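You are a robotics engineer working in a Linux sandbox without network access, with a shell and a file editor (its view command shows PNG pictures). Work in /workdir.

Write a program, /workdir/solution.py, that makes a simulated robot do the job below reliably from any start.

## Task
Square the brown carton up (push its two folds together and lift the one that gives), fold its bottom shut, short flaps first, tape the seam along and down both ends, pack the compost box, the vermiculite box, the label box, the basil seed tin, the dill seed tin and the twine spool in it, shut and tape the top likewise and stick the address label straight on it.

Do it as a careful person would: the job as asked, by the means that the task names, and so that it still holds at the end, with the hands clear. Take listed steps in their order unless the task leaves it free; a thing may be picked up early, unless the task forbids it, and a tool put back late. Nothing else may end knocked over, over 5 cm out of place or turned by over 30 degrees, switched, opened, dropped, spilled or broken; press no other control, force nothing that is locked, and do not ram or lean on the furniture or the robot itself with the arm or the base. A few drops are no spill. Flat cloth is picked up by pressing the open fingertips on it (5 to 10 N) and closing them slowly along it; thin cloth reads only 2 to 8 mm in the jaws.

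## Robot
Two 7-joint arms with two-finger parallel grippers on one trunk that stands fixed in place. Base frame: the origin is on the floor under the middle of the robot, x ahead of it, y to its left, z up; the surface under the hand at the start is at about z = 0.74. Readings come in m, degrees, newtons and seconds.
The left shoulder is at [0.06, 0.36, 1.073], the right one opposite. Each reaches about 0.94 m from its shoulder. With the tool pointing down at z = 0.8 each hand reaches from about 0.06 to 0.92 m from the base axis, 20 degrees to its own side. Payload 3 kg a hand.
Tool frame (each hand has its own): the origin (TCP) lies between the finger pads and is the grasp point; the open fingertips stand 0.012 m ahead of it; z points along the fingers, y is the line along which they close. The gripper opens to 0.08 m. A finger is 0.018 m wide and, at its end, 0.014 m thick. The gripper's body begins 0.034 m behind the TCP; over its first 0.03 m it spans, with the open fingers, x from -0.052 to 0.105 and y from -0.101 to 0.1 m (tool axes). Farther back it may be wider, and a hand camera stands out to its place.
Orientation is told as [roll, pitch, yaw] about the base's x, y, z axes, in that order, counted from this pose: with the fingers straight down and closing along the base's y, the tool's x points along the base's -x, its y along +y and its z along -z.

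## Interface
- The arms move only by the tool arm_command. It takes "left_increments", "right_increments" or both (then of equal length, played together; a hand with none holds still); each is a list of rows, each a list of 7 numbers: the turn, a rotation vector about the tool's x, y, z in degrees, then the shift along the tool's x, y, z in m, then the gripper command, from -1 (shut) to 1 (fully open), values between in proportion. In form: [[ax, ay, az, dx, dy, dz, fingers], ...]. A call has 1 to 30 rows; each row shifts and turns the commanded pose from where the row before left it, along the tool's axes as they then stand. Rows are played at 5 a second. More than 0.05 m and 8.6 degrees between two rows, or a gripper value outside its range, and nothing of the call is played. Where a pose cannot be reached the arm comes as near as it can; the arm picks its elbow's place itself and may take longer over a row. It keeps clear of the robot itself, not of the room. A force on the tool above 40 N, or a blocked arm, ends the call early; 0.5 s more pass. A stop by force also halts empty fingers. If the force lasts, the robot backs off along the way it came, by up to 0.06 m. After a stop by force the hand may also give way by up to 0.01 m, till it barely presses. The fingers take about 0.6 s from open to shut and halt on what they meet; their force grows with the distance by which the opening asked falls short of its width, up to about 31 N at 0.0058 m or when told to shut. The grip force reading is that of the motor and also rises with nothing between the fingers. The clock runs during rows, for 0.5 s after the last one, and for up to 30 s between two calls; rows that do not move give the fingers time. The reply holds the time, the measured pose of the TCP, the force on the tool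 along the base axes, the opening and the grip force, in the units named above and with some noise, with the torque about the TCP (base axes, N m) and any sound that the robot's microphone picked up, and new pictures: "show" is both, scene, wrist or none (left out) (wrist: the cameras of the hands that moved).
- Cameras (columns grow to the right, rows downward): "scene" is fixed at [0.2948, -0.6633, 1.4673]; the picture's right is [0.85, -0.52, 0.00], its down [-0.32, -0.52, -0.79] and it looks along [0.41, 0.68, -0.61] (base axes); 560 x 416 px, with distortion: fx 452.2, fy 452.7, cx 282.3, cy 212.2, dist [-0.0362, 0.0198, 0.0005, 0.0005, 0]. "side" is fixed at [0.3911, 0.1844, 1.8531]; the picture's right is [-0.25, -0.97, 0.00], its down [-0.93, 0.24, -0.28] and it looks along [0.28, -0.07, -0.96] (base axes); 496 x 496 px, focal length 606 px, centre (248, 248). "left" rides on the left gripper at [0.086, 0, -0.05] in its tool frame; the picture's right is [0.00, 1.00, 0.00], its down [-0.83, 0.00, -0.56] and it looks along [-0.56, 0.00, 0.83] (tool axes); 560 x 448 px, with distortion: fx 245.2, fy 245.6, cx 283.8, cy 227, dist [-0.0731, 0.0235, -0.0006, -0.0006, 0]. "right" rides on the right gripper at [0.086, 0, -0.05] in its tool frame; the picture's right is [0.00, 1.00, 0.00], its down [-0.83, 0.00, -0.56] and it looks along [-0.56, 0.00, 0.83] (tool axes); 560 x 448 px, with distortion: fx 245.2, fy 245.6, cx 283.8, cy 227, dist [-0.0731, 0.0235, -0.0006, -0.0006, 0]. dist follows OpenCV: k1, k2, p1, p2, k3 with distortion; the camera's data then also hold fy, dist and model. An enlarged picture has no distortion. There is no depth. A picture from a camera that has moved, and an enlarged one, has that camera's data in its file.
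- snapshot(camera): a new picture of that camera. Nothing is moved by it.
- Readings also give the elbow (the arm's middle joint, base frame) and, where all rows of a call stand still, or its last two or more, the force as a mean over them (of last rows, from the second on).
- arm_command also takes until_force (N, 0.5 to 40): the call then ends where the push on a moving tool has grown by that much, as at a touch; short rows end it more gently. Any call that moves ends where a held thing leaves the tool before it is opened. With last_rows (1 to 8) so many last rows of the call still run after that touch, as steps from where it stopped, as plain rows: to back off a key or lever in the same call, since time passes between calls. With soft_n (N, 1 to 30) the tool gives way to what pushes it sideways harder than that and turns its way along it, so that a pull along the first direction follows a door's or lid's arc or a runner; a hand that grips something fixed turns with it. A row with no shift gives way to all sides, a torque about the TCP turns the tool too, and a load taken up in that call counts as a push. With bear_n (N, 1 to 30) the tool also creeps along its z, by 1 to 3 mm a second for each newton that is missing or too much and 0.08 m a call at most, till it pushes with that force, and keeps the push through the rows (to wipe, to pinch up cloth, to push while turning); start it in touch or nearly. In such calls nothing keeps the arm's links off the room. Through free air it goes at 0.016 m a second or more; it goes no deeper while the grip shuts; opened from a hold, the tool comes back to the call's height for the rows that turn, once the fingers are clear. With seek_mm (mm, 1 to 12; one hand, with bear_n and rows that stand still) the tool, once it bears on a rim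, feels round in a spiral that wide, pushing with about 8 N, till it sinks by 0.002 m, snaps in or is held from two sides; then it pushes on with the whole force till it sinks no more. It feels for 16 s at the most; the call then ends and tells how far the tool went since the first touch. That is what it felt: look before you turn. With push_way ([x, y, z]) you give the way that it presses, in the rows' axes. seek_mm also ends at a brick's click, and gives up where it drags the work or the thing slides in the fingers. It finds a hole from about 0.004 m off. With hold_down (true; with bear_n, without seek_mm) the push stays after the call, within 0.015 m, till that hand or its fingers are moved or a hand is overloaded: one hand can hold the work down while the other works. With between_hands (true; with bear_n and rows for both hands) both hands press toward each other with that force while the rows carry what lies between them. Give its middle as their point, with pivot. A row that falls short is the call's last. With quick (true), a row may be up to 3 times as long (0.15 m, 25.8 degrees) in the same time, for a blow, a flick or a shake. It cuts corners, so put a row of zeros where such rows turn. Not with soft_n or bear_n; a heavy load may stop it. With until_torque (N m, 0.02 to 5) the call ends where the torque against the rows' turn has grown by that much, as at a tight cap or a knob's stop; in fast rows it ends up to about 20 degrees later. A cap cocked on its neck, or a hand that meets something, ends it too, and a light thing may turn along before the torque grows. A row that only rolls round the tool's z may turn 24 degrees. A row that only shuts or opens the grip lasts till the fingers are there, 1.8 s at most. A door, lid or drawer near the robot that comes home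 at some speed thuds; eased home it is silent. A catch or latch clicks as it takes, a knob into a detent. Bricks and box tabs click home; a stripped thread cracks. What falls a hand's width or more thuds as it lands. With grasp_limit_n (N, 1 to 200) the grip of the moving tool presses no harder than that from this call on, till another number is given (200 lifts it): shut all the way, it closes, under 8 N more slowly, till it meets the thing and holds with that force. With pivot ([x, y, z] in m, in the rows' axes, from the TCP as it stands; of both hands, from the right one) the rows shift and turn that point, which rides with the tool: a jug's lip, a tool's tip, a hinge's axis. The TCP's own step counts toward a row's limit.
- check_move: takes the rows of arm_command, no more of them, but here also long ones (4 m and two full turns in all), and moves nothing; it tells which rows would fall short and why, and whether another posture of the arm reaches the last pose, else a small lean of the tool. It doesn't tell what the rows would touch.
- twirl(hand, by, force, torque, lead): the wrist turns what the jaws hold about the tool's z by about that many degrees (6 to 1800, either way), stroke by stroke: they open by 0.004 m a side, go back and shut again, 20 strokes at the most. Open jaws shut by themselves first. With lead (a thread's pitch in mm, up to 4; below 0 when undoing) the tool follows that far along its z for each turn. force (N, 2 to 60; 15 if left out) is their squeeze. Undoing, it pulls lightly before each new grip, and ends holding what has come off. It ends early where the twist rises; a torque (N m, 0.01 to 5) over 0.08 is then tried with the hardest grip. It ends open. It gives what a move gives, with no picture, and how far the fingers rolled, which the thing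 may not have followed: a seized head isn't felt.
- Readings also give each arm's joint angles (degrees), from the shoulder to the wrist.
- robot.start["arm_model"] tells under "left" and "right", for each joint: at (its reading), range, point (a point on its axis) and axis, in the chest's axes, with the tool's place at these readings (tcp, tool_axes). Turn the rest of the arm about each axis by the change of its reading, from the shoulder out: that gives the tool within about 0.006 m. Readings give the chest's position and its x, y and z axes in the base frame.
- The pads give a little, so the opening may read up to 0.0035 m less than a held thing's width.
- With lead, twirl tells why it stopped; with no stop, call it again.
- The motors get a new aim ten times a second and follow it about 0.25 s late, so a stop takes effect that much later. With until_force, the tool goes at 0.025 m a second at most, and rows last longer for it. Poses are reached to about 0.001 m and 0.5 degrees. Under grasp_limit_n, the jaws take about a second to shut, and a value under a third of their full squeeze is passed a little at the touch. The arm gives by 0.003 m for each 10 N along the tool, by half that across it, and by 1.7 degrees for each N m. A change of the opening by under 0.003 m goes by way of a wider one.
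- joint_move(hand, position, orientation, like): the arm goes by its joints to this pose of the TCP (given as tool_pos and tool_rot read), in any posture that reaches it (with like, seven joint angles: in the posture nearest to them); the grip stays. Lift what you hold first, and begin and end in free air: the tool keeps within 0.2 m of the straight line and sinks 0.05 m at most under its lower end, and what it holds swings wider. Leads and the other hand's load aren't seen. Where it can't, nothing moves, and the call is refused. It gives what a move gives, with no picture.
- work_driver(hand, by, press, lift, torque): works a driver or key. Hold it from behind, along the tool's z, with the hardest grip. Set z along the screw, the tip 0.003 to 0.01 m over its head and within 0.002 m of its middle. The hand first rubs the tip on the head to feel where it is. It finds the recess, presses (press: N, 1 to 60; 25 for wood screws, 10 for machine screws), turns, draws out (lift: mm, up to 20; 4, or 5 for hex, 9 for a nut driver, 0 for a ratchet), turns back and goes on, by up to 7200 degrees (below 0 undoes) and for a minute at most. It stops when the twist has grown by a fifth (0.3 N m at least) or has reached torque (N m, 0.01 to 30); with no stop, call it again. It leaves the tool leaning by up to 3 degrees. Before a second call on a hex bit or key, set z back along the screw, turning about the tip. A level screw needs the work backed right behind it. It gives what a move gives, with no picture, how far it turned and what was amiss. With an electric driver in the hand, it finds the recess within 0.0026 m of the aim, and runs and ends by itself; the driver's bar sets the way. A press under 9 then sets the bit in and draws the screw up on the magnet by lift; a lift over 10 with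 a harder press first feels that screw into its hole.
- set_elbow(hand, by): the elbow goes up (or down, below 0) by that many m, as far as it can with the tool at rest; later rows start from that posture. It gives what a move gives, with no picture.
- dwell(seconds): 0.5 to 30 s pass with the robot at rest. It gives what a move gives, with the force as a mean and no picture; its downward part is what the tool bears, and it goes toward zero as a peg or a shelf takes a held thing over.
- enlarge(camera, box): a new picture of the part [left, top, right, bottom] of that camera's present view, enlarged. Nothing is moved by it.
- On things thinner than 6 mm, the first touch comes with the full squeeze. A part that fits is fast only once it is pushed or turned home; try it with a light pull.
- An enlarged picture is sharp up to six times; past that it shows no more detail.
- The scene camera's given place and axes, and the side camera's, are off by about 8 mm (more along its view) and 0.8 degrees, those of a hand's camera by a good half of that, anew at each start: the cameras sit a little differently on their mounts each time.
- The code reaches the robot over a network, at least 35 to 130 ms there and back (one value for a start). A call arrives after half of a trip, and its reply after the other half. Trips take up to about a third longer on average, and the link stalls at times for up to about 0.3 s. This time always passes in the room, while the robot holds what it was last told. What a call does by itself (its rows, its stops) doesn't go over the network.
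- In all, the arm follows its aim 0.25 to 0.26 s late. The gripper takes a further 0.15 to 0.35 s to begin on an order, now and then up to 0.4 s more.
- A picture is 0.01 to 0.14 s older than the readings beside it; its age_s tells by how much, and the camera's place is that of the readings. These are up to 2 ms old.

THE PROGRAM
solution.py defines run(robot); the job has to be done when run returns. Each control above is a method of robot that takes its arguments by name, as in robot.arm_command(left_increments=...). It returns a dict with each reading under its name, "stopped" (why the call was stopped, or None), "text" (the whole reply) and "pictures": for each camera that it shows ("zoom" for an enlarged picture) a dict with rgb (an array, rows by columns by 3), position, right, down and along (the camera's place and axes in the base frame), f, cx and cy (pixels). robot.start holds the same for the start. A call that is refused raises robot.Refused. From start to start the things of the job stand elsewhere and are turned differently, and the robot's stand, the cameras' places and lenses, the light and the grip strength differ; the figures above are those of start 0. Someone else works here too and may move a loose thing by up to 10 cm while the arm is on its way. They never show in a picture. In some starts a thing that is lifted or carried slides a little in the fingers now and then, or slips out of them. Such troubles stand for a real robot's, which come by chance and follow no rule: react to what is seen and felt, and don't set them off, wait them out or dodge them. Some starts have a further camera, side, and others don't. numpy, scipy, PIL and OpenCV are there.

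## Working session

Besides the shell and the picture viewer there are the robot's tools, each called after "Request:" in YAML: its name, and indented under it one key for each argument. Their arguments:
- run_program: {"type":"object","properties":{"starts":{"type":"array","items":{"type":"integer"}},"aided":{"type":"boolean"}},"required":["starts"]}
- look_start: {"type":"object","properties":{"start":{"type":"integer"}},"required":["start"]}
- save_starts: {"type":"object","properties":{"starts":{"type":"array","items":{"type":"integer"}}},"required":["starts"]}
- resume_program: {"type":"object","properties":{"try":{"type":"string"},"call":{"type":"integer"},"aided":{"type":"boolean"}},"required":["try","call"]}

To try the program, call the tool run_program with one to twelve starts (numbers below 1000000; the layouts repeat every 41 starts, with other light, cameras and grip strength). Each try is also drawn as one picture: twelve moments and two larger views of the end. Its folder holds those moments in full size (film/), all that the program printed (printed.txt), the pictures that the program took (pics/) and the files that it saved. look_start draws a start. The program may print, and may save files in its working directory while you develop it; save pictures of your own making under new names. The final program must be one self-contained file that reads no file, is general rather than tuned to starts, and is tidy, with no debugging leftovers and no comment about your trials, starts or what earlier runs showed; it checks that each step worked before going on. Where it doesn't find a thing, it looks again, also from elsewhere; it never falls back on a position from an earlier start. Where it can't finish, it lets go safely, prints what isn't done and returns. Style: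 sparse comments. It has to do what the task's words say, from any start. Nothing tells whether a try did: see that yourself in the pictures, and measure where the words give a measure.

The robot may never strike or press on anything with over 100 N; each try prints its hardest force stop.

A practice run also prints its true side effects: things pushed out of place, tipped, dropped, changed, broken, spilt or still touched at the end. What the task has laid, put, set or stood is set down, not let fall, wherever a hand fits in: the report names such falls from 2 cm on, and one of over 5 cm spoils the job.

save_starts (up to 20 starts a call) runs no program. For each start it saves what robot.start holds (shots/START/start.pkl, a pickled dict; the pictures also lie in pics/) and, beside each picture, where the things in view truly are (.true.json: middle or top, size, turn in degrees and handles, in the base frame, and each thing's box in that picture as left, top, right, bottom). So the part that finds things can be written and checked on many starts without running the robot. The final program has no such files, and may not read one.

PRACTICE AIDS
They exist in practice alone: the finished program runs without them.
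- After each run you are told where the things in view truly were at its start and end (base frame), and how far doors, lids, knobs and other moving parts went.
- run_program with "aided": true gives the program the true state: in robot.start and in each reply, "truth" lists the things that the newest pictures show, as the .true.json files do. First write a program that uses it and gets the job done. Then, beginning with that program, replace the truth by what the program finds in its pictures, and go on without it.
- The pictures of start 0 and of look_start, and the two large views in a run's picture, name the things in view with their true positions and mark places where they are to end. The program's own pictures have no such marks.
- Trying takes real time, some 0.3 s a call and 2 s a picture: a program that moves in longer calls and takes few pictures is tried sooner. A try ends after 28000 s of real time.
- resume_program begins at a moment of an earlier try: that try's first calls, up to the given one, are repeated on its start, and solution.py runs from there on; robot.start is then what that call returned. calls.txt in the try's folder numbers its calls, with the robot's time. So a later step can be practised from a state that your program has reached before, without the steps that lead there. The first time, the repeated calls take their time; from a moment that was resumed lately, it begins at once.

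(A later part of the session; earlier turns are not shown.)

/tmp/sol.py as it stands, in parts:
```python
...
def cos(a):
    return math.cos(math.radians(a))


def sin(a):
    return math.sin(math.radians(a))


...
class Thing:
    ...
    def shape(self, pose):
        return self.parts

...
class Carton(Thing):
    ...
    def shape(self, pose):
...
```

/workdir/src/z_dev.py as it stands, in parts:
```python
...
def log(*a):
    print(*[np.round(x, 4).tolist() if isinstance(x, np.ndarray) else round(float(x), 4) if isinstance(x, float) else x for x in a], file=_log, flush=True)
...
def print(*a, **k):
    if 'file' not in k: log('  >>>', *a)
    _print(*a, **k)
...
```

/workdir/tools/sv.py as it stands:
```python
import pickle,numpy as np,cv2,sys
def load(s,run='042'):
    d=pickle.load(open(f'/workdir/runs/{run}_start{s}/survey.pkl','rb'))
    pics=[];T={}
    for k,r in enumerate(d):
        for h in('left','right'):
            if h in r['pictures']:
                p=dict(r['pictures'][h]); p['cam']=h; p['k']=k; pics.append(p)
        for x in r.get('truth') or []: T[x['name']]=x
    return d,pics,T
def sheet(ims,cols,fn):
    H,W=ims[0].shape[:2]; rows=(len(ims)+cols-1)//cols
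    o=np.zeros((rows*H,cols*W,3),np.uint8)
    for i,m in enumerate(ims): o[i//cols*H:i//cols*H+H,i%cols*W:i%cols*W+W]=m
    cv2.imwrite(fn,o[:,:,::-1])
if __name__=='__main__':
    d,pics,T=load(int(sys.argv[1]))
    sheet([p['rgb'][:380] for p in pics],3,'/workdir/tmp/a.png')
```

```bash
cd /workdir; python3 - <<'P'
import re,glob
for f in sorted(glob.glob('runs/050*/log.txt')):
    L=open(f).read().split('\n')
    for i,l in enumerate(L):
        if 'tape shows' in l: print(f[5:17],i,[round(x,2) for x in eval(l[l.index('['):])])
P
grep -n -E 'tape:|hold_aside|hub|heard' runs/050_start13/log.txt | sed -n '1,62p' | sed -E 's/[^ ]*>(tape:[0-9]+)/\1/' | cut -c1-150; cat tools/ov.py
```

```text
050_start0/l 288 [0.5, 0.51, 0.47, 0.46, 0.45, 0.49, 0.49, 0.48, 0.46, 0.49, 0.46]
050_start0/l 611 [0.53, 0.54, 0.49, 0.47, 0.45, 0.48, 0.48, 0.49, 0.45, 0.08, 0.0]
050_start0/l 716 [0.47, 0.5, 0.46, 0.45, 0.44, 0.48, 0.48, 0.48, 0.44, 0.47, 0.42]
050_start13/ 261 [0.44, 0.44, 0.45, 0.44, 0.46, 0.49, 0.47, 0.55, 0.06, 0.0, 0.01]
050_start13/ 360 [0.44, 0.44, 0.46, 0.44, 0.46, 0.48, 0.44, 0.49, 0.13, 0.01, 0.01]
050_start13/ 455 [0.43, 0.44, 0.45, 0.44, 0.47, 0.48, 0.45, 0.51, 0.12, 0.48, 0.48]
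050_start7/l 268 [0.37, 0.36, 0.38, 0.4, 0.45, 0.46, 0.44, 0.49, 0.48, 0.49, 0.46]
050_start7/l 593 [0.39, 0.37, 0.37, 0.4, 0.43, 0.44, 0.43, 0.36, 0.35, 0.34, 0.36]
050_start9/l 256 [0.46, 0.46, 0.46, 0.46, 0.48, 0.51, 0.5, 0.45, 0.45, 0.46, 0.45]
52:    hub [-5.9, -0.7, 2.8] {'yaw': -101.0, 'tilt': 0}
56:    hub [-0.4, -0.2, 4.1] {'yaw': -86.0, 'tilt': 5}
174:    hub [-5.3, -0.5, -4.4] {'yaw': -85.0, 'tilt': 0}
176:126 tape:1658>check_seat:1249 PIC right
177:    hub [1.0, -0.3, -3.1] {'yaw': -85.0, 'tilt': 5}
178:127 240.2 tape:1659>steer:362>joint_move:405 |r [0.404,-0.4,1.011] F[0.1,-0.4,-4.5] g0.022 q[38,-41,-36,160,-51,64,-54]
179:128 242.4 tape:1659>steer:362>joint_move:405 |r [0.54,-0.292,1.102] F[-0.5,-0.1,-3.9] g0.022 q[69,-52,-65,149,-58,31,-3]
180:129 244.7 tape:1659>steer:362>joint_move:405 |r [0.591,-0.225,1.114] F[0.4,0.5,-4.2] g0.022 q[89,-49,-84,141,-71,3,30]
181:130 tape:1663>check_seat:1249 PIC right
182:    hub [1.4, -0.3, -2.2] {'yaw': 130.0, 'tilt': 89}
183:131 246.9 tape:1666>roll:1654 |r [0.604,-0.242,1.013] F[0.0,0.2,-4.2] g0.022 q[100,-58,-104,140,-71,-5,25]
184:132 249.5 tape:1667>touch:333 |r [0.596,-0.23,1.013] F[-0.4,-0.6,-4.7] g0.022 q[102,-52,-106,141,-70,-10,28] 
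186:133 251.2 tape:1671>roll:1654 |r [0.593,-0.228,1.014] F[2.8,-3.5,-4.2] g0.022 q[102,-50,-106,141,-70,-11,29]
187:134 254.0 tape:1671>roll:1654 |r [0.592,-0.226,1.055] F[2.3,-2.8,-4.2] g0.022 q[96,-56,-96,142,-68,-2,28] 
188:      ! ['heard: rip']
189:135 258.9 tape:1674>roll:1654 |r [0.565,-0.189,1.096] F[1.1,-0.4,4.7] g0.022 q[90,-33,-86,145,-67,-12,37] 
190:      ! ['heard: rip']
191:136 260.3 tape:1676>press:327 |r [0.565,-0.189,1.097] F[0.7,0.1,1.5] g0.022 q[90,-33,-86,145,-68,-12,37]
192:137 264.3 tape:1677>press:327 |r [0.531,-0.14,1.097] F[0.4,-0.5,-0.3] g0.022 q[79,-18,-70,150,-58,-22,40] 
193:      ! ['heard: rip, rip']
194:138 265.6 tape:1681>hold_aside:1704 |l [0.416,0.022,0.947] F[0.8,0.1,-0.3] g0.080 q[15,-2,37,150,63,3,-65]
195:139 266.7 tape:1681>hold_aside:1705 |l [0.387,0.062,1.009] F[0.2,-0.7,0.5] g0.080 q[14,-24,34,158,57,19,-57]
196:140 269.2 tape:1681>hold_aside:1706>steer:362>joint_move:405 |l [0.449,0.124,1.006] F[0.4,0.2,-0.7] g0.080 q[-41,-35,62,148,74,62,-107]
197:141 271.1 tape:1681>hold_aside:1706>steer:362>joint_move:405 |l [0.513,0.12,1.003] F[-0.2,0.2,-1.0] g0.080 q[-55,6,75,129,32,57,-115]
198:142 273.0 tape:1681>hold_aside:1706>steer:362>joint_move:405 |l [0.544,0.05,0.997] F[-0.2,0.3,0.0] g0.080 q[-40,46,76,109,-13,67,-98]
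199:143 274.4 tape:1681>hold_aside:1706>steer:362>joint_move:405 |l [0.554,0.026,0.996] F[0.4,-0.5,-0.2] g0.080 q[-36,70,87,99,-36,82,-88]
200:144 275.4 tape:1681>hold_aside:1708 |l [0.515,-0.002,0.943] F[-0.7,0.7,0.5] g0.080 q[-35,72,83,107,-39,73,-85]
201:145 277.8 tape:1681>hold_aside:1709>hold_flaps:1579>press:327 |l [0.516,-0.002,0.934] F[-0.9,1.4,15.3] g0.080 q[-35,72,82,107,-39,72,-86]
202:146 280.5 tape:1686>press:327 |r [0.505,-0.102,1.107] F[0.1,-0.1,2.6] g0.022 q[51,-15,-31,156,-32,-22,23] 
203:      ! ['heard: rip, rip']
204:147 283.9 tape:1686>press:327 |r [0.471,-0.052,1.116] F[0.4,0.5,3.4] g0.022 q[22,-17,15,158,1,-20,1] 
205:      ! ['heard: rip']
206:148 287.4 tape:1686>press:327 |r [0.431,0.003,1.117] F[-0.1,-0.6,1.1] g0.022 q[-8,-28,58,156,18,-14,-3] 
207:      ! ['heard: rip, rip']
208:149 291.0 tape:1686>press:327 |r [0.393,0.058,1.11] F[-0.2,0.7,3.2] g0.022 q[-18,-45,77,151,20,-6,3] 
209:      ! ['heard: rip']
210:150 294.5 tape:1686>press:327 |r [0.355,0.112,1.096] F[0.3,0.0,2.6] g0.022 q[-20,-59,84,145,18,5,7] 
211:      ! ['heard: rip, rip']
212:151 302.1 tape:1690>roll:1654 |r [0.305,0.181,1.026] F[-7.4,10.6,9.4] g0.022 q[-26,-55,96,130,-48,28,53]
213:152 305.6 tape:1690>roll:1654 |r [0.302,0.182,0.982] F[-11.9,14.8,7.8] g0.029 q[-30,-52,104,128,-57,32,63]
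214:153 307.6 tape:1693>roll:1654 |r [0.319,0.164,1.004] F[-1.2,1.2,6.2] g0.031 q[-28,-48,97,132,-58,26,67]
215:154 309.8 tape:1693>roll:1654 |r [0.333,0.144,1.025] F[0.0,1.7,7.2] g0.032 q[-25,-46,90,136,-60,18,72] 
216:      ! ['heard: rip']
217:155 311.3 tape:1693>roll:1654 |r [0.34,0.134,1.032] F[-0.7,0.9,8.6] g0.033 q[-24,-46,86,138,-61,14,74]
218:156 312.7 tape:1693>roll:1654 |r [0.344,0.127,1.038] F[0.8,1.0,8.1] g0.034 q[-24,-46,84,139,-62,10,76]
219:157 314.0 tape:1693>roll:1654 |r [0.351,0.118,1.044] F[-0.2,2.1,10.9] g0.034 q[-24,-46,81,140,-62,6,78] 
220:      ! ['heard: rip']
221:158 315.6 tape:1695>roll:1654 |r [0.327,0.153,1.03] F[0.1,-0.4,0.9] g0.035 q[-25,-43,89,135,-58,17,73] 
222:      ! ['heard: rip']
223:159 316.7 tape:1696>release_flaps:1713 |l [0.515,-0.003,0.958] F[-0.4,0.3,0.2] g0.080 q[-35,70,84,107,-37,73,-85]
224:160 317.9 tape:1696>release_flaps:1714 |l [0.565,0.03,1.077] F[-0.3,-0.7,-0.7] g0.080 q[-35,65,91,92,-30,89,-88]
225:161 320.6 tape:1696>release_flaps:1715>rest:1092>travel:400 |l [0.601,0.456,1.077] F[0.2,0.3,-1.1] g0.080 q[-90,49,99,114,-49,81,-66]
226:162 322.3 tape:1696>release_flaps:1715>rest:1094>unwind:417 |l [0.601,0.455,1.077] F[0.1,-0.3,-0.1] g0.080 q[-97,9,90,117,-10,63,-93] 
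228:163 325.6 tape:1696>release_flaps:1715>rest:1094>unwind:420>joint_move:405 |l [0.601,0.455,1.081] F[0.1,0.2,0.0] g0.080 q[-34,0,24,117,0,63,-100]
229:164 328.6 tape:1697 |r [0.438,-0.058,1.172] F[-0.4,-0.1,-4.8] g0.022 q[-15,-37,36,155,-58,-26,59] 
230:      ! ['heard: snap']
238:    hub [2.0, -0.3, -4.1] {'yaw': -85.0, 'tilt': 1}
282:    hub [-5.5, -0.4, -3.0] {'yaw': -84.0, 'tilt': 0}
284:208 tape:1658>check_seat:1249 PIC right
285:    hub [1.1, -0.3, -1.8] {'yaw': -84.0, 'tilt': 6}
286:209 401.2 tape:1659>steer:362>joint_move:405 |r [0.396,-0.411,1.007] F[0.5,0.4,-3.4] g0.022 q[37,-41,-36,161,-51,66,-57]
287:210 403.3 tape:1659>steer:362>joint_move:405 |r [0.525,-0.302,1.092] F[-0.8,0.6,-4.2] g0.022 q[68,-54,-63,150,-61,39,-6]
"""ov.py RUN FITINDEX.. : overlay of fits (negative index ok); no index: list"""
import sys,glob,pickle; sys.path.insert(0,'/workdir/tools')
from sv import sheet
exec(''.join(open(f).read() for f in sorted(glob.glob('/workdir/src/[a-e]_*.py'))))
def loadrun(r):
    return pickle.load(open(glob.glob(f'/workdir/runs/{r}')[0]+'/pics.pkl','rb'))
def views_of(pics,mount):
    bare={h:None for h in HANDS}; out={}
    for n,h,p,T,g in pics:
        if h not in HANDS: continue
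        v=View(p,mount[h],g,bare[h]); bare[h]=v.bare if v.bare is not None else bare[h]; v.rgb=p['rgb']; v.T=T; v.h=h; out[n]=v
    return out
def thing_of(name,pose,middle):
    f,g,l,lf,goods=make_things(); t={x.name:x for x in [f,g,l,lf,Carton()]+goods}[name]
    if name=='carton': t.expect(pose,pose[2],middle)
    t.pose=np.array(pose); return t
def overlay(v,ths,mode=0):
    im=v.rgb.copy() if mode==0 else np.repeat(np.clip(v.busy*700,0,255).astype(np.uint8)[...,None],3,2)
    for th in ths:
        _,at,n=v.outline(th,th.pose)
        if not len(at): continue
        o=v.edges(th.contrast(v),at,n,8); slack=max(1.5,0.0015*v.focal[0]/dist(v.eye,th.centre()))
        for a,e in zip(at,o): cv2.circle(im,tuple((a+.5).astype(int).tolist()),1,(255,255,0) if np.isnan(e) else (0,0,255) if abs(e)<slack else (255,0,0),-1)
    return im
if __name__=='__main__':
    pics,fits,mount=loadrun(sys.argv[1])
    if len(sys.argv)==2:
        for i,f in enumerate(fits): print(i,*f[:4])
    else:
        V=views_of(pics,mount); ims=[]
        for i in sys.argv[2:]:
            n,k,name,ok,pose,mid=fits[int(i.rstrip('b'))]
            for m in [m for m in V if m<=n][-k:][-4:]: ims.append(overlay(V[m],[thing_of(name,pose,mid)],i[-1]=='b'))
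        sheet(ims,2 if len(ims)<=4 else 3,'/workdir/tmp/a.png')
```

```bash
cd /workdir; cat > tools/tp.sh <<'E'
#!/bin/bash
# tp.sh RUN PATTERN : compact lines, forces in (u,w,z) for yaw -55
python3 - "$@" <<'P'
import re,sys,numpy as np
L=open(f'/workdir/runs/{sys.argv[1]}/log.txt').read().split('\n'); a=np.radians(-55); u=np.array([np.cos(a),np.sin(a),0]); w=np.cross([0,0,1],u); M=np.array([u,w,[0,0,1]]); O=np.array([.46,-.035,0])
lo,hi=(int(sys.argv[3]),int(sys.argv[4])) if len(sys.argv)>3 else (0,9999)
for i,l in enumerate(L):
    if re.search(sys.argv[2],l) and '|' in l and lo<=int(l.split()[0])<=hi:
        o=[l.split()[0],'>'.join(x for x in l.split()[2].split('>')[-2:])]
        for h,p,F,g,q in re.findall(r'\|([lr]) (\[.*?\]) F(\[.*?\]) g([\d.]+) q(\[.*?\])',l):
            o+=[h,str((M@(np.array(eval(p))-O)*1000).round().astype(int).tolist()).replace(' ',''),'F'+str((M@eval(F)).round().astype(int).tolist()).replace(' ',''),g[2:]]+([q] if '-q' in sys.argv[-1] else [])
        if L[i+1].strip().startswith('!'): o.append(re.sub(r"[\[\]'!]|heard:|stopped in|\(right hand\)|\(left hand\)|the force on the tool",'',L[i+1]).strip()[:42])
        print(*o)
P
E
chmod +x tools/tp.sh; for s in 0 7 9; do echo == $s; tools/tp.sh 050_start$s 'tape:(1667|167[1467]|1686|1690|1693|1695)' | cut -c1-110 | awk 'NR<=40'; done
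```

```text
== 0
167 tape:1667>touch:333 r [233,0,1016] F[1,0,-4] 022 " row 10 :  changed by as much as was aske
168 tape:1671>roll:1654 r [230,0,1015] F[6,1,-4] 022 rip
169 tape:1671>roll:1654 r [230,0,1056] F[6,0,-5] 022 rip
170 tape:1674>roll:1654 r [182,1,1096] F[1,0,-4] 022
171 tape:1676>press:327 r [182,0,1095] F[1,0,3] 022 rip
172 tape:1677>press:327 r [122,0,1095] F[0,0,0] 022 rip, rip
180 tape:1686>press:327 r [75,1,1104] F[0,0,3] 022 rip, rip
181 tape:1686>press:327 r [16,1,1112] F[1,0,3] 022 rip
182 tape:1686>press:327 r [-52,0,1114] F[1,0,3] 022 rip, rip
183 tape:1686>press:327 r [-121,2,1107] F[0,0,3] 022 rip
184 tape:1686>press:327 r [-186,2,1093] F[0,1,3] 022 rip, rip
185 tape:1690>roll:1654 r [-267,4,1024] F[-2,0,-3] 022
186 tape:1690>roll:1654 r [-267,2,980] F[-5,0,-4] 022 rip, rip
187 tape:1693>roll:1654 r [-250,3,1003] F[0,0,-5] 022
188 tape:1693>roll:1654 r [-225,4,1024] F[0,1,-5] 022
189 tape:1693>roll:1654 r [-214,2,1031] F[0,-1,-4] 022
190 tape:1693>roll:1654 r [-204,3,1037] F[0,1,-4] 022 snap
191 tape:1695>roll:1654 r [-235,4,1032] F[0,0,-4] 022
407 tape:1667>touch:333 r [215,39,944] F[0,-1,-5] 022 " row 13 :  changed by as much as was aske
408 tape:1671>roll:1654 r [212,38,944] F[6,2,-4] 022 rip
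409 tape:1671>roll:1654 r [212,38,986] F[5,1,-5] 022 rip
410 tape:1674>roll:1654 r [164,32,1024] F[-1,0,-4] 022
411 tape:1676>press:327 r [164,32,1022] F[1,1,2] 022 rip
412 tape:1677>press:327 r [105,25,1022] F[1,1,3] 022 rip, rip
421 tape:1686>press:327 r [59,21,1032] F[0,0,4] 022 rip
422 tape:1686>press:327 r [-3,13,1040] F[1,1,4] 022 rip, rip
423 tape:1686>press:327 r [-69,7,1042] F[0,1,3] 022 rip, rip
424 tape:1686>press:327 r [-137,-2,1035] F[-1,-1,3] 022 rip
425 tape:1686>press:327 r [-202,-9,1021] F[-1,-1,2] 022 rip, rip
426 tape:1690>roll:1654 r [-286,-20,955] F[-8,-2,8] 022
427 tape:1690>roll:1654 r [-286,-20,912] F[-16,-2,11] 027
428 tape:1693>roll:1654 r [-274,-20,938] F[-20,-3,14] 028
429 tape:1693>roll:1654 r [-241,-12,951] F[0,-1,-4] 022
430 tape:1693>roll:1654 r [-229,-12,957] F[1,0,-5] 022
431 tape:1693>roll:1654 r [-219,-10,963] F[0,0,-4] 022
432 tape:1693>roll:1654 r [-209,-10,969] F[0,0,-4] 022
433 tape:1695>roll:1654 r [-252,-14,957] F[-1,1,-4] 022
501 tape:1667>touch:333 r [231,-1,944] F[1,1,-5] 022 " row 11 :  changed by as much as was aske
502 tape:1671>roll:1654 r [229,-1,943] F[5,1,-4] 022 rip, snap, rip
503 tape:1671>roll:1654 r [228,-1,983] F[4,0,-4] 022 snap, rip, rip
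== 7
149 tape:1667>touch:333 r [223,-7,1016] F[1,0,-4] 022 " row 12 :  changed by as much as was aske
150 tape:1671>roll:1654 r [218,-7,1015] F[5,-1,-4] 022 rip
151 tape:1671>roll:1654 r [218,-7,1057] F[4,0,-4] 022 rip, rip
152 tape:1674>roll:1654 r [172,-7,1096] F[1,0,-4] 022
153 tape:1676>press:327 r [172,-7,1094] F[0,1,2] 022 rip
154 tape:1677>press:327 r [112,-5,1095] F[-1,0,1] 022 rip, rip
162 tape:1686>press:327 r [66,-3,1103] F[1,0,4] 022 rip, rip
163 tape:1686>press:327 r [5,-3,1112] F[0,0,3] 022 rip
164 tape:1686>press:327 r [-63,0,1113] F[1,0,4] 022 rip, rip
165 tape:1686>press:327 r [-130,2,1107] F[0,0,3] 022 rip, rip
166 tape:1686>press:327 r [-197,4,1094] F[-1,0,2] 022 rip
167 tape:1690>roll:1654 r [-276,7,1023] F[-3,1,-4] 022
168 tape:1690>roll:1654 r [-275,6,979] F[-4,-1,-3] 022 rip, rip
169 tape:1693>roll:1654 r [-259,5,1003] F[0,0,-4] 022
170 tape:1693>roll:1654 r [-234,5,1023] F[0,0,-4] 022
171 tape:1693>roll:1654 r [-223,5,1030] F[0,0,-3] 022
172 tape:1693>roll:1654 r [-214,5,1036] F[0,0,-4] 022
173 tape:1693>roll:1654 r [-203,4,1041] F[0,0,-4] 022
174 tape:1695>roll:1654 r [-246,6,1030] F[-1,0,-4] 022
409 tape:1667>touch:333 r [220,35,945] F[1,-1,-4] 022 " row 9 :  changed by as much as was asked
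410 tape:1671>roll:1654 r [216,36,942] F[3,1,-4] 022 rip
411 tape:1671>roll:1654 r [216,35,986] F[2,0,-4] 022
412 tape:1674>roll:1654 r [168,30,1024] F[0,-1,-4] 022 rip
413 tape:1676>press:327 r [168,30,1022] F[1,0,3] 022
414 tape:1677>press:327 r [109,21,1022] F[0,1,0] 022 rip, rip
423 tape:1686>press:327 r [63,17,1030] F[0,-1,4] 022 rip, rip
424 tape:1686>press:327 r [3,9,1039] F[0,0,3] 022 rip
425 tape:1686>press:327 r [-64,1,1040] F[2,0,3] 022 rip, rip
426 tape:1686>press:327 r [-132,-7,1034] F[1,-1,1] 022 rip
427 tape:1686>press:327 r [-197,-16,1019] F[-2,-1,1] 022 rip, rip
428 tape:1690>roll:1654 r [-278,-26,951] F[-3,0,-4] 022 rip
429 tape:1690>roll:1654 r [-277,-26,907] F[-4,-1,-3] 022 rip, rip
430 tape:1693>roll:1654 r [-260,-23,932] F[1,0,-5] 022
431 tape:1693>roll:1654 r [-235,-21,952] F[1,0,-4] 022
432 tape:1693>roll:1654 r [-224,-19,959] F[1,0,-4] 022
433 tape:1693>roll:1654 r [-215,-18,964] F[0,0,-3] 022
434 tape:1693>roll:1654 r [-205,-17,969] F[0,0,-4] 022
435 tape:1695>roll:1654 r [-247,-21,958] F[0,0,-4] 022
== 9
122 tape:1667>touch:333 r [230,1,1015] F[1,0,-4] 022 " row 10 :  changed by as much as was aske
123 tape:1671>roll:1654 r [226,3,1014] F[6,-1,-4] 022 rip
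124 tape:1671>roll:1654 r [226,2,1056] F[4,0,-4] 022 rip
125 tape:1674>roll:1654 r [179,1,1096] F[0,0,-2] 022
126 tape:1676>press:327 r [179,1,1095] F[0,1,2] 022 rip
127 tape:1677>press:327 r [120,2,1095] F[1,2,3] 022 rip, rip
136 tape:1686>press:327 r [73,3,1104] F[1,-1,4] 022 rip, rip
137 tape:1686>press:327 r [13,2,1112] F[0,1,4] 022 rip
138 tape:1686>press:327 r [-56,2,1114] F[-1,1,3] 022 rip, rip
139 tape:1686>press:327 r [-123,3,1107] F[0,0,3] 022 rip, rip
140 tape:1686>press:327 r [-189,3,1092] F[0,0,2] 022 rip
141 tape:1690>roll:1654 r [-270,6,1023] F[-1,0,-4] 022
142 tape:1690>roll:1654 r [-271,4,981] F[-4,0,-4] 022 rip
143 tape:1693>roll:1654 r [-253,4,1003] F[0,0,-4] 022 rip
144 tape:1693>roll:1654 r [-230,3,1024] F[0,1,-4] 022
145 tape:1693>roll:1654 r [-218,5,1030] F[-1,0,-4] 022
146 tape:1693>roll:1654 r [-207,4,1036] F[0,-1,-5] 022
147 tape:1693>roll:1654 r [-197,5,1041] F[0,1,-4] 022 snap
148 tape:1695>roll:1654 r [-239,4,1030] F[0,0,-4] 022
379 tape:1667>touch:333 r [215,45,943] F[0,-1,-3] 022 " row 12 :  changed by as much as was aske
380 tape:1671>roll:1654 r [211,44,944] F[5,2,-3] 022
381 tape:1671>roll:1654 r [211,43,986] F[4,0,-3] 022
382 tape:1674>roll:1654 r [163,37,1024] F[1,0,-4] 022
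383 tape:1676>press:327 r [163,37,1023] F[0,2,3] 022
384 tape:1677>press:327 r [112,29,1022] F[1,0,1] 022 right hand out of reach, approached as far
392 tape:1686>press:327 r [108,28,1023] F[1,0,1] 022 right hand out of reach, approached as far
425 tape:1667>touch:333 r [216,44,944] F[1,0,-4] 022 " row 12 :  changed by as much as was aske
426 tape:1671>roll:1654 r [213,43,944] F[5,2,-4] 022
427 tape:1671>roll:1654 r [213,43,986] F[5,2,-5] 022
428 tape:1674>roll:1654 r [166,38,1025] F[0,-1,-4] 022
429 tape:1676>press:327 r [165,37,1023] F[0,0,2] 022 rip
430 tape:1677>press:327 r [107,31,1023] F[1,0,3] 022 rip, rip
431 tape:1686>press:327 r [60,24,1032] F[1,1,3] 022 rip
432 tape:1686>press:327 r [-1,18,1040] F[0,0,3] 022 rip, rip
433 tape:1686>press:327 r [-68,10,1042] F[1,0,3] 022 rip, rip
434 tape:1686>press:327 r [-135,2,1035] F[1,0,-3] 022 the right forearm leant on something, up t
```

```bash
cd /workdir; sed -n '419,612p' runs/050_start0/log.txt | grep -E 'follow|find|hub|>>>' | cut -c1-210; python3 - <<'P'
import pickle
pics,fits,m=pickle.load(open('runs/050_start0/pics.pkl','rb'))
for n,h,p,T,g in pics:
    if 319<n<460:
        print(n,h,[(x['centre'],x['yaw']) for x in T if x['name']=='brown carton'])
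P
echo; sed -n '613,800p' runs/050_start13/log.txt | grep -E 'follow|find|hub|>>>' | cut -c1-210;  tools/tp.sh 050_start13 'shut_top|tape:' 470 545 | cut -c1-120
```

```text
    follow carton True [0.4604, -0.0326, -54.9215, -0.8785, 4.0472, 2.6825, -72.681, -72.8702] [0.97, 0.86] err(mm,deg) [1.2, -1.6] 0.1 tilt 90 age 0 btf=-74 bw=91 ftf=-73 ltf=0 lw=89 rtf=-0 rw=89
    follow carton True [0.4604, -0.0335, -55.9018, -0.8298, 63.3944, 94.1591, -72.7447, -72.8276] [0.91, 0.85] err(mm,deg) [2.1, -1.6] 0.1 tilt 90 age 0 btf=-74 bw=91 ftf=-73 ltf=52 lw=89 rtf=52 rw=89
  >>> Trouble: the flaps do not lie flat.
    follow carton False [0.4604, -0.0335, -55.9018, -0.8298, 63.3944, 94.1591, -72.7447, -72.8276] [0.08, 0.07] err(mm,deg) [-3.5, -15.1] -7.9 tilt 90 age 0 btf=29 bw=91 ftf=19 ltf=84 lw=89 rtf=86 rw=89
    find carton True [0.465, -0.0181, -48.4761, -1.3974, 58.9408, 101.5421, 30.6545, -102.7346] [0.68, 0.62] err(mm,deg) [1.1, 0.3] -0.5 tilt 90 age 0 btf=29 bw=91 ftf=19 ltf=84 lw=89 rtf=86 rw=89
    follow carton False [0.465, -0.0181, -48.4761, -1.3974, 58.9408, 101.5421, 30.6545, -102.7346] [0.64, 0.58] err(mm,deg) [1.1, 0.3] -0.5 tilt 90 age 0 btf=29 bw=91 ftf=19 ltf=84 lw=89 rtf=86 rw=89
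    find carton True [0.4651, -0.0178, -48.5478, -1.193, 58.3078, 101.5421, 30.7477, -105.8006] [0.68, 0.62] err(mm,deg) [1.1, 0.5] -0.5 tilt 90 age 0 btf=29 bw=91 ftf=19 ltf=84 lw=89 rtf=86 rw=89
    follow carton True [0.4646, -0.0187, -48.5543, -0.7907, 67.6797, 115.2475, -72.5533, -70.4976] [0.92, 0.87] err(mm,deg) [1.7, -0.4] -0.6 tilt 90 age 0 btf=-73 bw=91 ftf=-71 ltf=51 lw=89 rtf=52 rw=89
    follow carton True [0.4644, -0.0187, -48.5695, -0.8087, 64.2801, 98.9703, -72.7328, -70.7105] [0.93, 0.88] err(mm,deg) [1.4, -0.3] -0.6 tilt 90 age 0 btf=-73 bw=91 ftf=-71 ltf=55 lw=89 rtf=56 rw=89
    follow tape gun True [0.6174, -0.4597, 70.8738] [0.99, 0.94] err(mm,deg) [0.4, -1.7] -0.1 tilt 0 age 0 
    hub [3.9, 0.7, 1.2] {'yaw': -109.0, 'tilt': 0}
    hub [nan, nan, nan] {'yaw': -109.0, 'tilt': 1}
    hub [4.8, 0.6, 2.1] {'yaw': 129.0, 'tilt': 91}
    hub [-6.3, -0.0, 5.2] {'yaw': -94.0, 'tilt': 14}
    follow tape gun True [0.587, -0.4293, 85.2326] [0.99, 0.94] err(mm,deg) [1.0, -1.3] 0.2 tilt 0 age 0 
    follow carton True [0.4851, -0.0237, -36.1507, -1.0583, 107.9425, 90.0, 88.2661, 88.3783] [0.99, 0.99] err(mm,deg) [1.2, 0.4] -0.2 tilt 90 age 0 btf=90 bw=91 ftf=90 ltf=90 lw=89 rtf=90 rw=89
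    follow carton True [0.4605, -0.035, -55.4515, -0.8807, 104.8607, 106.7815, 92.436, 89.6115] [0.94, 0.93] err(mm,deg) [0.4, 0.0] -0.5 tilt 90 age 0 btf=90 bw=91 ftf=90 ltf=90 lw=89 rtf=90 rw=89
321 left [([0.522, 0.013, 0.792], -55.0)]
322 right [([0.522, 0.013, 0.792], -55.0)]
329 left [([0.522, 0.011, 0.792], -56.0)]
330 right [([0.522, 0.011, 0.792], -56.0)]
351 left [([0.521, 0.033, 0.792], -48.0)]
352 right [([0.521, 0.033, 0.792], -48.0)]
354 left [([0.521, 0.033, 0.792], -48.0)]
355 right [([0.521, 0.033, 0.792], -48.0)]
362 left [([0.52, 0.033, 0.792], -48.0)]
363 right [([0.52, 0.033, 0.792], -48.0)]
373 left [([0.52, 0.033, 0.792], -48.0)]
374 right [([0.52, 0.033, 0.792], -48.0)]
394 right [([0.515, 0.047, 0.792], -44.0)]
398 right [([0.515, 0.047, 0.792], -44.0)]
400 right [([0.515, 0.047, 0.792], -44.0)]
405 right [([0.515, 0.047, 0.792], -44.0)]
444 right [([0.529, 0.038, 0.792], -36.0)]
449 right [([0.529, 0.038, 0.792], -36.0)]
453 left [([0.529, 0.038, 0.792], -36.0)]
454 right [([0.529, 0.038, 0.792], -36.0)]

    follow carton True [0.4605, -0.0355, -54.8675, -0.5404, 2.4268, 2.587, -73.4574, -72.8286] [0.98, 0.95] err(mm,deg) [-0.3, 0.5] 0.1 tilt 90 age 0 btf=-74 bw=91 ftf=-74 ltf=0 lw=89 rtf=-0 rw=89
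    follow carton True [0.4607, -0.0358, -55.586, -0.6017, 63.2363, 77.0236, -73.4969, -73.1656] [0.92, 0.91] err(mm,deg) [-0.2, 0.1] -0.6 tilt 90 age 0 btf=-74 bw=91 ftf=-74 ltf=52 lw=89 rtf=51 rw=89
    follow tape gun True [0.4136, -0.4621, 96.6621] [0.99, 0.93] err(mm,deg) [0.6, -1.1] 0.7 tilt 0 age 0 
    hub [-5.3, -0.4, -3.0] {'yaw': -84.0, 'tilt': 0}
    hub [0.8, -0.3, -1.8] {'yaw': -83.0, 'tilt': 5}
    hub [0.8, -0.2, -1.0] {'yaw': 129.0, 'tilt': 89}
  >>> Trouble: stopped in row 3 (right hand): the force on the tool passed its limit at 41 N (the readings are from after the stop).
    hub [1.0, -0.3, 3.7] {'yaw': -83.0, 'tilt': 1}
    follow tape gun True [0.4149, -0.4653, 96.8691] [0.99, 0.95] err(mm,deg) [0.9, -1.3] 0.9 tilt 0 age 0 
    follow tape gun True [0.4152, -0.4655, 96.9672] [0.99, 0.93] err(mm,deg) [1.2, -1.5] 1.0 tilt 0 age 0 
    hub [-6.8, -0.6, -1.5] {'yaw': -83.0, 'tilt': 0}
    hub [-2.0, -0.3, -0.1] {'yaw': -83.0, 'tilt': 4}
    hub [-2.0, -0.2, 0.9] {'yaw': 129.0, 'tilt': 89}
  >>> Trouble: the roller did not follow the seam.
    hub [-1.9, -0.3, -0.3] {'yaw': -83.0, 'tilt': 1}
    follow tape gun True [0.4159, -0.4675, 97.5465] [1.0, 0.96] err(mm,deg) [0.9, -1.5] 0.5 tilt 0 age 0 
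    follow tape gun True [0.4162, -0.4678, 97.5909] [0.99, 0.93] err(mm,deg) [1.2, -1.8] 0.6 tilt 0 age 0 
    hub [-6.9, -0.6, -3.0] {'yaw': -82.0, 'tilt': 0}
    hub [-1.1, -0.3, -1.4] {'yaw': -82.0, 'tilt': 5}
    hub [-1.1, -0.2, -0.6] {'yaw': 132.0, 'tilt': 88}
  >>> Trouble: the roller did not meet the carton.
  >>> Trouble: stopped (right hand): the held thing left the tool.
    follow tape gun False [0.6083, -0.2672, 97.5909] [0.0, 0.0] err(mm,deg) [24.3, -56.2] -30.4 tilt 88 age 5 
470 measure:1174>travel:400 l [-158,112,1106] F[0,-1,1] 080 r [160,-113,1107] F[1,1,0] 080
473 shut_top:1609>travel:400 l [3,58,930] F[1,0,0] 080
474 seal:1626>shut_top:1610 l [3,58,861] F[2,-1,4] 079
475 shut_top:1611>fold:1605 r [57,-179,976] F[-1,0,0] 030
476 shut_top:1611>fold:1606 r [61,-44,874] F[-1,1,8] 030
477 shut_top:1611>fold:1606 r [60,-41,863] F[0,3,9] 030
478 seal:1626>shut_top:1612 l [4,134,953] F[0,-1,0] 080
479 shut_top:1613>fold:1605 l [-17,178,976] F[0,0,-1] 029
480 shut_top:1613>fold:1606 l [-18,43,876] F[0,-2,6] 029
481 shut_top:1613>fold:1606 l [-18,39,863] F[0,0,7] 029
482 seal:1626>shut_top:1614 l [-17,102,966] F[0,0,0] 029
483 seal:1626>shut_top:1616 l [-72,45,974] F[1,0,-1] 080
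484 seal:1626>shut_top:1617 l [-72,-1,867] F[1,-1,5] 080
485 hold_flaps:1579>press:327 l [-72,-1,860] F[-1,-4,14] 079
486 seal:1626>shut_top:1620 r [163,-42,1011] F[0,0,0] 030
507 steer:362>joint_move:405 r [279,-278,1002] F[0,0,-4] 022
508 steer:362>joint_move:405 r [261,-121,1042] F[0,0,-4] 022
509 steer:362>joint_move:405 r [249,-1,1073] F[0,0,-4] 022
510 steer:362>joint_move:405 r [229,-2,1043] F[0,0,-4] 022
511 steer:362>joint_move:405 r [229,-1,1044] F[0,1,-4] 022
513 tape:1666>roll:1654 r [252,-1,943] F[1,0,-3] 022
514 tape:1667>touch:333 r [228,-1,943] F[0,-1,-4] 022 " row 14 :  changed by as much as was aske
515 tape:1671>roll:1654 r [224,-2,941] F[4,0,-4] 022 rip, snap, rip
516 tape:1671>roll:1654 r [223,-1,984] F[3,0,-5] 023
517 tape:1674>roll:1654 r [176,-1,1024] F[1,0,2] 022 snap, rip
518 tape:1676>press:327 r [176,-1,1024] F[0,1,3] 022
519 tape:1677>press:327 r [116,0,1024] F[1,0,2] 022 rip, rip
520 tape:1681>hold_aside:1704 l [-72,0,875] F[0,0,0] 080
521 tape:1681>hold_aside:1705 l [-121,0,933] F[0,0,0] 080
522 steer:362>joint_move:405 l [-142,123,934] F[1,0,0] 080
523 steer:362>joint_move:405 l [-60,129,928] F[1,0,1] 080
524 steer:362>joint_move:405 l [2,115,924] F[0,0,0] 080
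525 tape:1681>hold_aside:1708 l [2,66,870] F[0,0,1] 080
526 hold_flaps:1579>press:327 l [2,67,859] F[-5,-2,17] 080
527 tape:1686>press:327 r [70,0,1032] F[0,0,2] 022 rip, rip
528 tape:1686>press:327 r [9,1,1041] F[0,0,4] 022 rip
529 tape:1686>press:327 r [-58,1,1042] F[1,-1,3] 022 rip, rip
530 tape:1686>press:327 r [-125,2,1035] F[-1,-1,4] 022 rip
531 tape:1686>press:327 r [-191,2,1021] F[0,0,0] 022 rip, rip
532 tape:1690>roll:1654 r [-276,4,953] F[-10,0,8] 023
533 tape:1690>roll:1654 r [-277,2,911] F[-16,0,9] 028
534 tape:1693>roll:1654 r [-265,2,935] F[-22,-1,16] 028
535 tape:1693>roll:1654 r [-241,1,959] F[-23,0,23] 029
536 tape:1693>roll:1654 r [-235,1,962] F[0,1,-5] 024 row 3 :  passed its limit at 41 N (the rea
```

```bash
cd /workdir; cat > tools/pv.py <<'P'
"""pv.py RUN cols scale n.. : program pictures by call number (n or n:x0,y0,x1,y1)"""
import sys,pickle,glob,cv2,numpy as np
pics=pickle.load(open(glob.glob(f'/workdir/runs/{sys.argv[1]}')[0]+'/pics.pkl','rb'))[0]; D={p[0]:p[2]['rgb'] for p in pics}
if len(sys.argv)==2: print([(p[0],p[1][0]) for p in pics]); sys.exit()
cols,sc=int(sys.argv[2]),float(sys.argv[3]); ims=[]
for a in sys.argv[4:]:
    n,*b=a.split(':'); im=D[int(n)]
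    if b: x0,y0,x1,y1=map(int,b[0].split(',')); im=im[y0:y1,x0:x1]
    im=cv2.resize(im,None,fx=sc,fy=sc,interpolation=cv2.INTER_CUBIC if sc>1 else cv2.INTER_AREA); cv2.putText(im,n,(4,16),0,.5,(255,255,0),1); ims.append(im)
H,W=max(i.shape[0] for i in ims),max(i.shape[1] for i in ims); S=np.zeros((H*-(-len(ims)//cols),W*cols,3),np.uint8)
for k,i in enumerate(ims): S[k//cols*H:k//cols*H+i.shape[0],k%cols*W:k%cols*W+i.shape[1]]=i
cv2.imwrite('/workdir/tmp/a.png',S[...,::-1])
P
grep -E 'measure.* PIC' runs/050_start13/log.txt | cut -d' ' -f1 | tr '\n' ' '; grep -n 'tape shows' runs/050_start13/log.txt | cut -c1-20; sed -n '250,261p;350,360p' runs/050_start13/log.txt | grep PIC | cut -c1-90
```

```text
76 77 86 87 93 94 101 102 114 115 180 181 189 190 196 197 260 261 267 268 331 332 346 347 357 358 371 372 447 448 463 464 471 472 262:    tape shows F
361:    tape shows F
456:    tape shows T
181 attempt:1845><lambda>:1814>seal:1640>measure:1174 PIC right
189 attempt:1845><lambda>:1814>seal:1640>measure:1188>measure:1174 PIC left
190 attempt:1845><lambda>:1814>seal:1640>measure:1188>measure:1174 PIC right
256 attempt:1845><lambda>:1814>seal:1638>set_down:1274 PIC right
260 attempt:1845><lambda>:1814>seal:1640>measure:1174 PIC left
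261 attempt:1845><lambda>:1814>seal:1640>measure:1174 PIC right
```

```bash
cd /workdir; python3 tools/pv.py 050_start13 2 1.4 189:80,60,480,380 190:80,60,480,380 331:80,60,480,380 332:80,60,480,380;  tools/tp.sh 050_start13 'tape:(1667|1671|1674|169)' 100 330 | cut -c1-100
```

```text
132 tape:1667>touch:333 r [238,0,1013] F[0,-1,-5] 022 " row 10 :  changed by as much as was aske
133 tape:1671>roll:1654 r [234,-2,1014] F[4,0,-4] 022
134 tape:1671>roll:1654 r [232,-1,1055] F[4,0,-4] 022 rip
135 tape:1674>roll:1654 r [186,-2,1096] F[1,1,5] 022 rip
151 tape:1690>roll:1654 r [-266,-3,1026] F[-13,0,9] 022
152 tape:1690>roll:1654 r [-268,-5,982] F[-19,-1,8] 029
153 tape:1693>roll:1654 r [-244,-1,1004] F[-2,0,6] 031
154 tape:1693>roll:1654 r [-219,-1,1025] F[-1,1,7] 032 rip
155 tape:1693>roll:1654 r [-207,-1,1032] F[-1,0,9] 033
156 tape:1693>roll:1654 r [-199,-2,1038] F[0,1,8] 034
157 tape:1693>roll:1654 r [-188,-2,1044] F[-2,1,11] 034 rip
158 tape:1695>roll:1654 r [-230,-1,1030] F[0,0,1] 035 rip
159 tape:1696>release_flaps:1713 l [5,63,958] F[0,0,0] 080
160 tape:1696>release_flaps:1714 l [7,123,1077] F[0,-1,-1] 080
161 rest:1092>travel:400 l [-321,397,1077] F[0,0,-1] 080
162 rest:1094>unwind:417 l [-321,397,1077] F[0,0,0] 080 left hand out of reach, approached as far 
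163 unwind:420>joint_move:405 l [-321,397,1081] F[0,0,0] 080
164 seal:1633>tape:1697 r [6,-31,1172] F[0,0,-5] 022 snap
214 tape:1667>touch:333 r [233,2,1014] F[-1,1,-5] 022 " row 10 :  changed by as much as was aske
215 tape:1671>roll:1654 r [230,3,1015] F[4,0,-4] 022
216 tape:1671>roll:1654 r [229,2,1056] F[4,1,-6] 022
217 tape:1674>roll:1654 r [181,1,1098] F[1,0,4] 022 rip
233 tape:1690>roll:1654 r [-271,0,1026] F[-12,0,9] 023
234 tape:1690>roll:1654 r [-262,2,980] F[0,0,3] 030
235 tape:1693>roll:1654 r [-248,2,1004] F[-1,-1,5] 031
236 tape:1693>roll:1654 r [-224,2,1024] F[0,0,7] 032 rip
237 tape:1693>roll:1654 r [-212,2,1031] F[-1,0,8] 033 rip
238 tape:1693>roll:1654 r [-203,2,1038] F[-2,1,8] 034
239 tape:1693>roll:1654 r [-191,2,1044] F[-1,2,9] 035
240 tape:1695>roll:1654 r [-234,2,1029] F[0,1,2] 035 rip
241 tape:1696>release_flaps:1713 l [-1,64,956] F[0,0,-1] 080
242 tape:1696>release_flaps:1714 l [-1,124,1075] F[1,0,0] 080 rip
243 rest:1092>travel:400 l [-321,396,1078] F[0,0,0] 080 rip
244 rest:1094>unwind:417 l [-321,396,1078] F[0,-1,0] 080 left hand out of reach, approached as far 
245 unwind:420>joint_move:405 l [-321,397,1080] F[-1,0,-1] 080
246 seal:1633>tape:1697 r [4,-27,1173] F[-2,0,-4] 022 snap
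285 tape:1667>touch:333 r [242,15,1014] F[1,-1,-3] 022 " row 9 :  changed by as much as was asked
286 tape:1671>roll:1654 r [238,16,1014] F[4,0,-5] 022 rip
287 tape:1671>roll:1654 r [238,16,1056] F[3,0,-5] 022
288 tape:1674>roll:1654 r [191,11,1097] F[1,0,3] 022 snap, rip
304 tape:1690>roll:1654 r [-256,-11,1022] F[-3,-1,-4] 022 rip
305 tape:1690>roll:1654 r [-256,-11,978] F[-3,0,-3] 023 rip
306 tape:1693>roll:1654 r [-238,-10,1003] F[-1,1,-6] 023
307 tape:1693>roll:1654 r [-213,-8,1022] F[0,0,-4] 023
308 tape:1693>roll:1654 r [-202,-8,1030] F[-1,0,-4] 023
309 tape:1693>roll:1654 r [-192,-8,1036] F[-1,0,-4] 022
310 tape:1693>roll:1654 r [-182,-8,1040] F[0,0,-3] 022
311 tape:1695>roll:1654 r [-226,-9,1029] F[0,-1,-4] 022
312 tape:1696>release_flaps:1713 l [4,69,958] F[0,0,0] 080
313 tape:1696>release_flaps:1714 l [0,127,1077] F[1,0,-1] 080
314 rest:1092>travel:400 l [-321,397,1080] F[0,0,0] 080
315 rest:1094>unwind:417 l [-321,397,1080] F[0,0,0] 080 left hand out of reach, approached as far 
316 unwind:420>joint_move:405 l [-321,397,1081] F[0,1,0] 080
317 seal:1633>tape:1697 r [12,-26,1173] F[-1,0,-3] 022 snap
```

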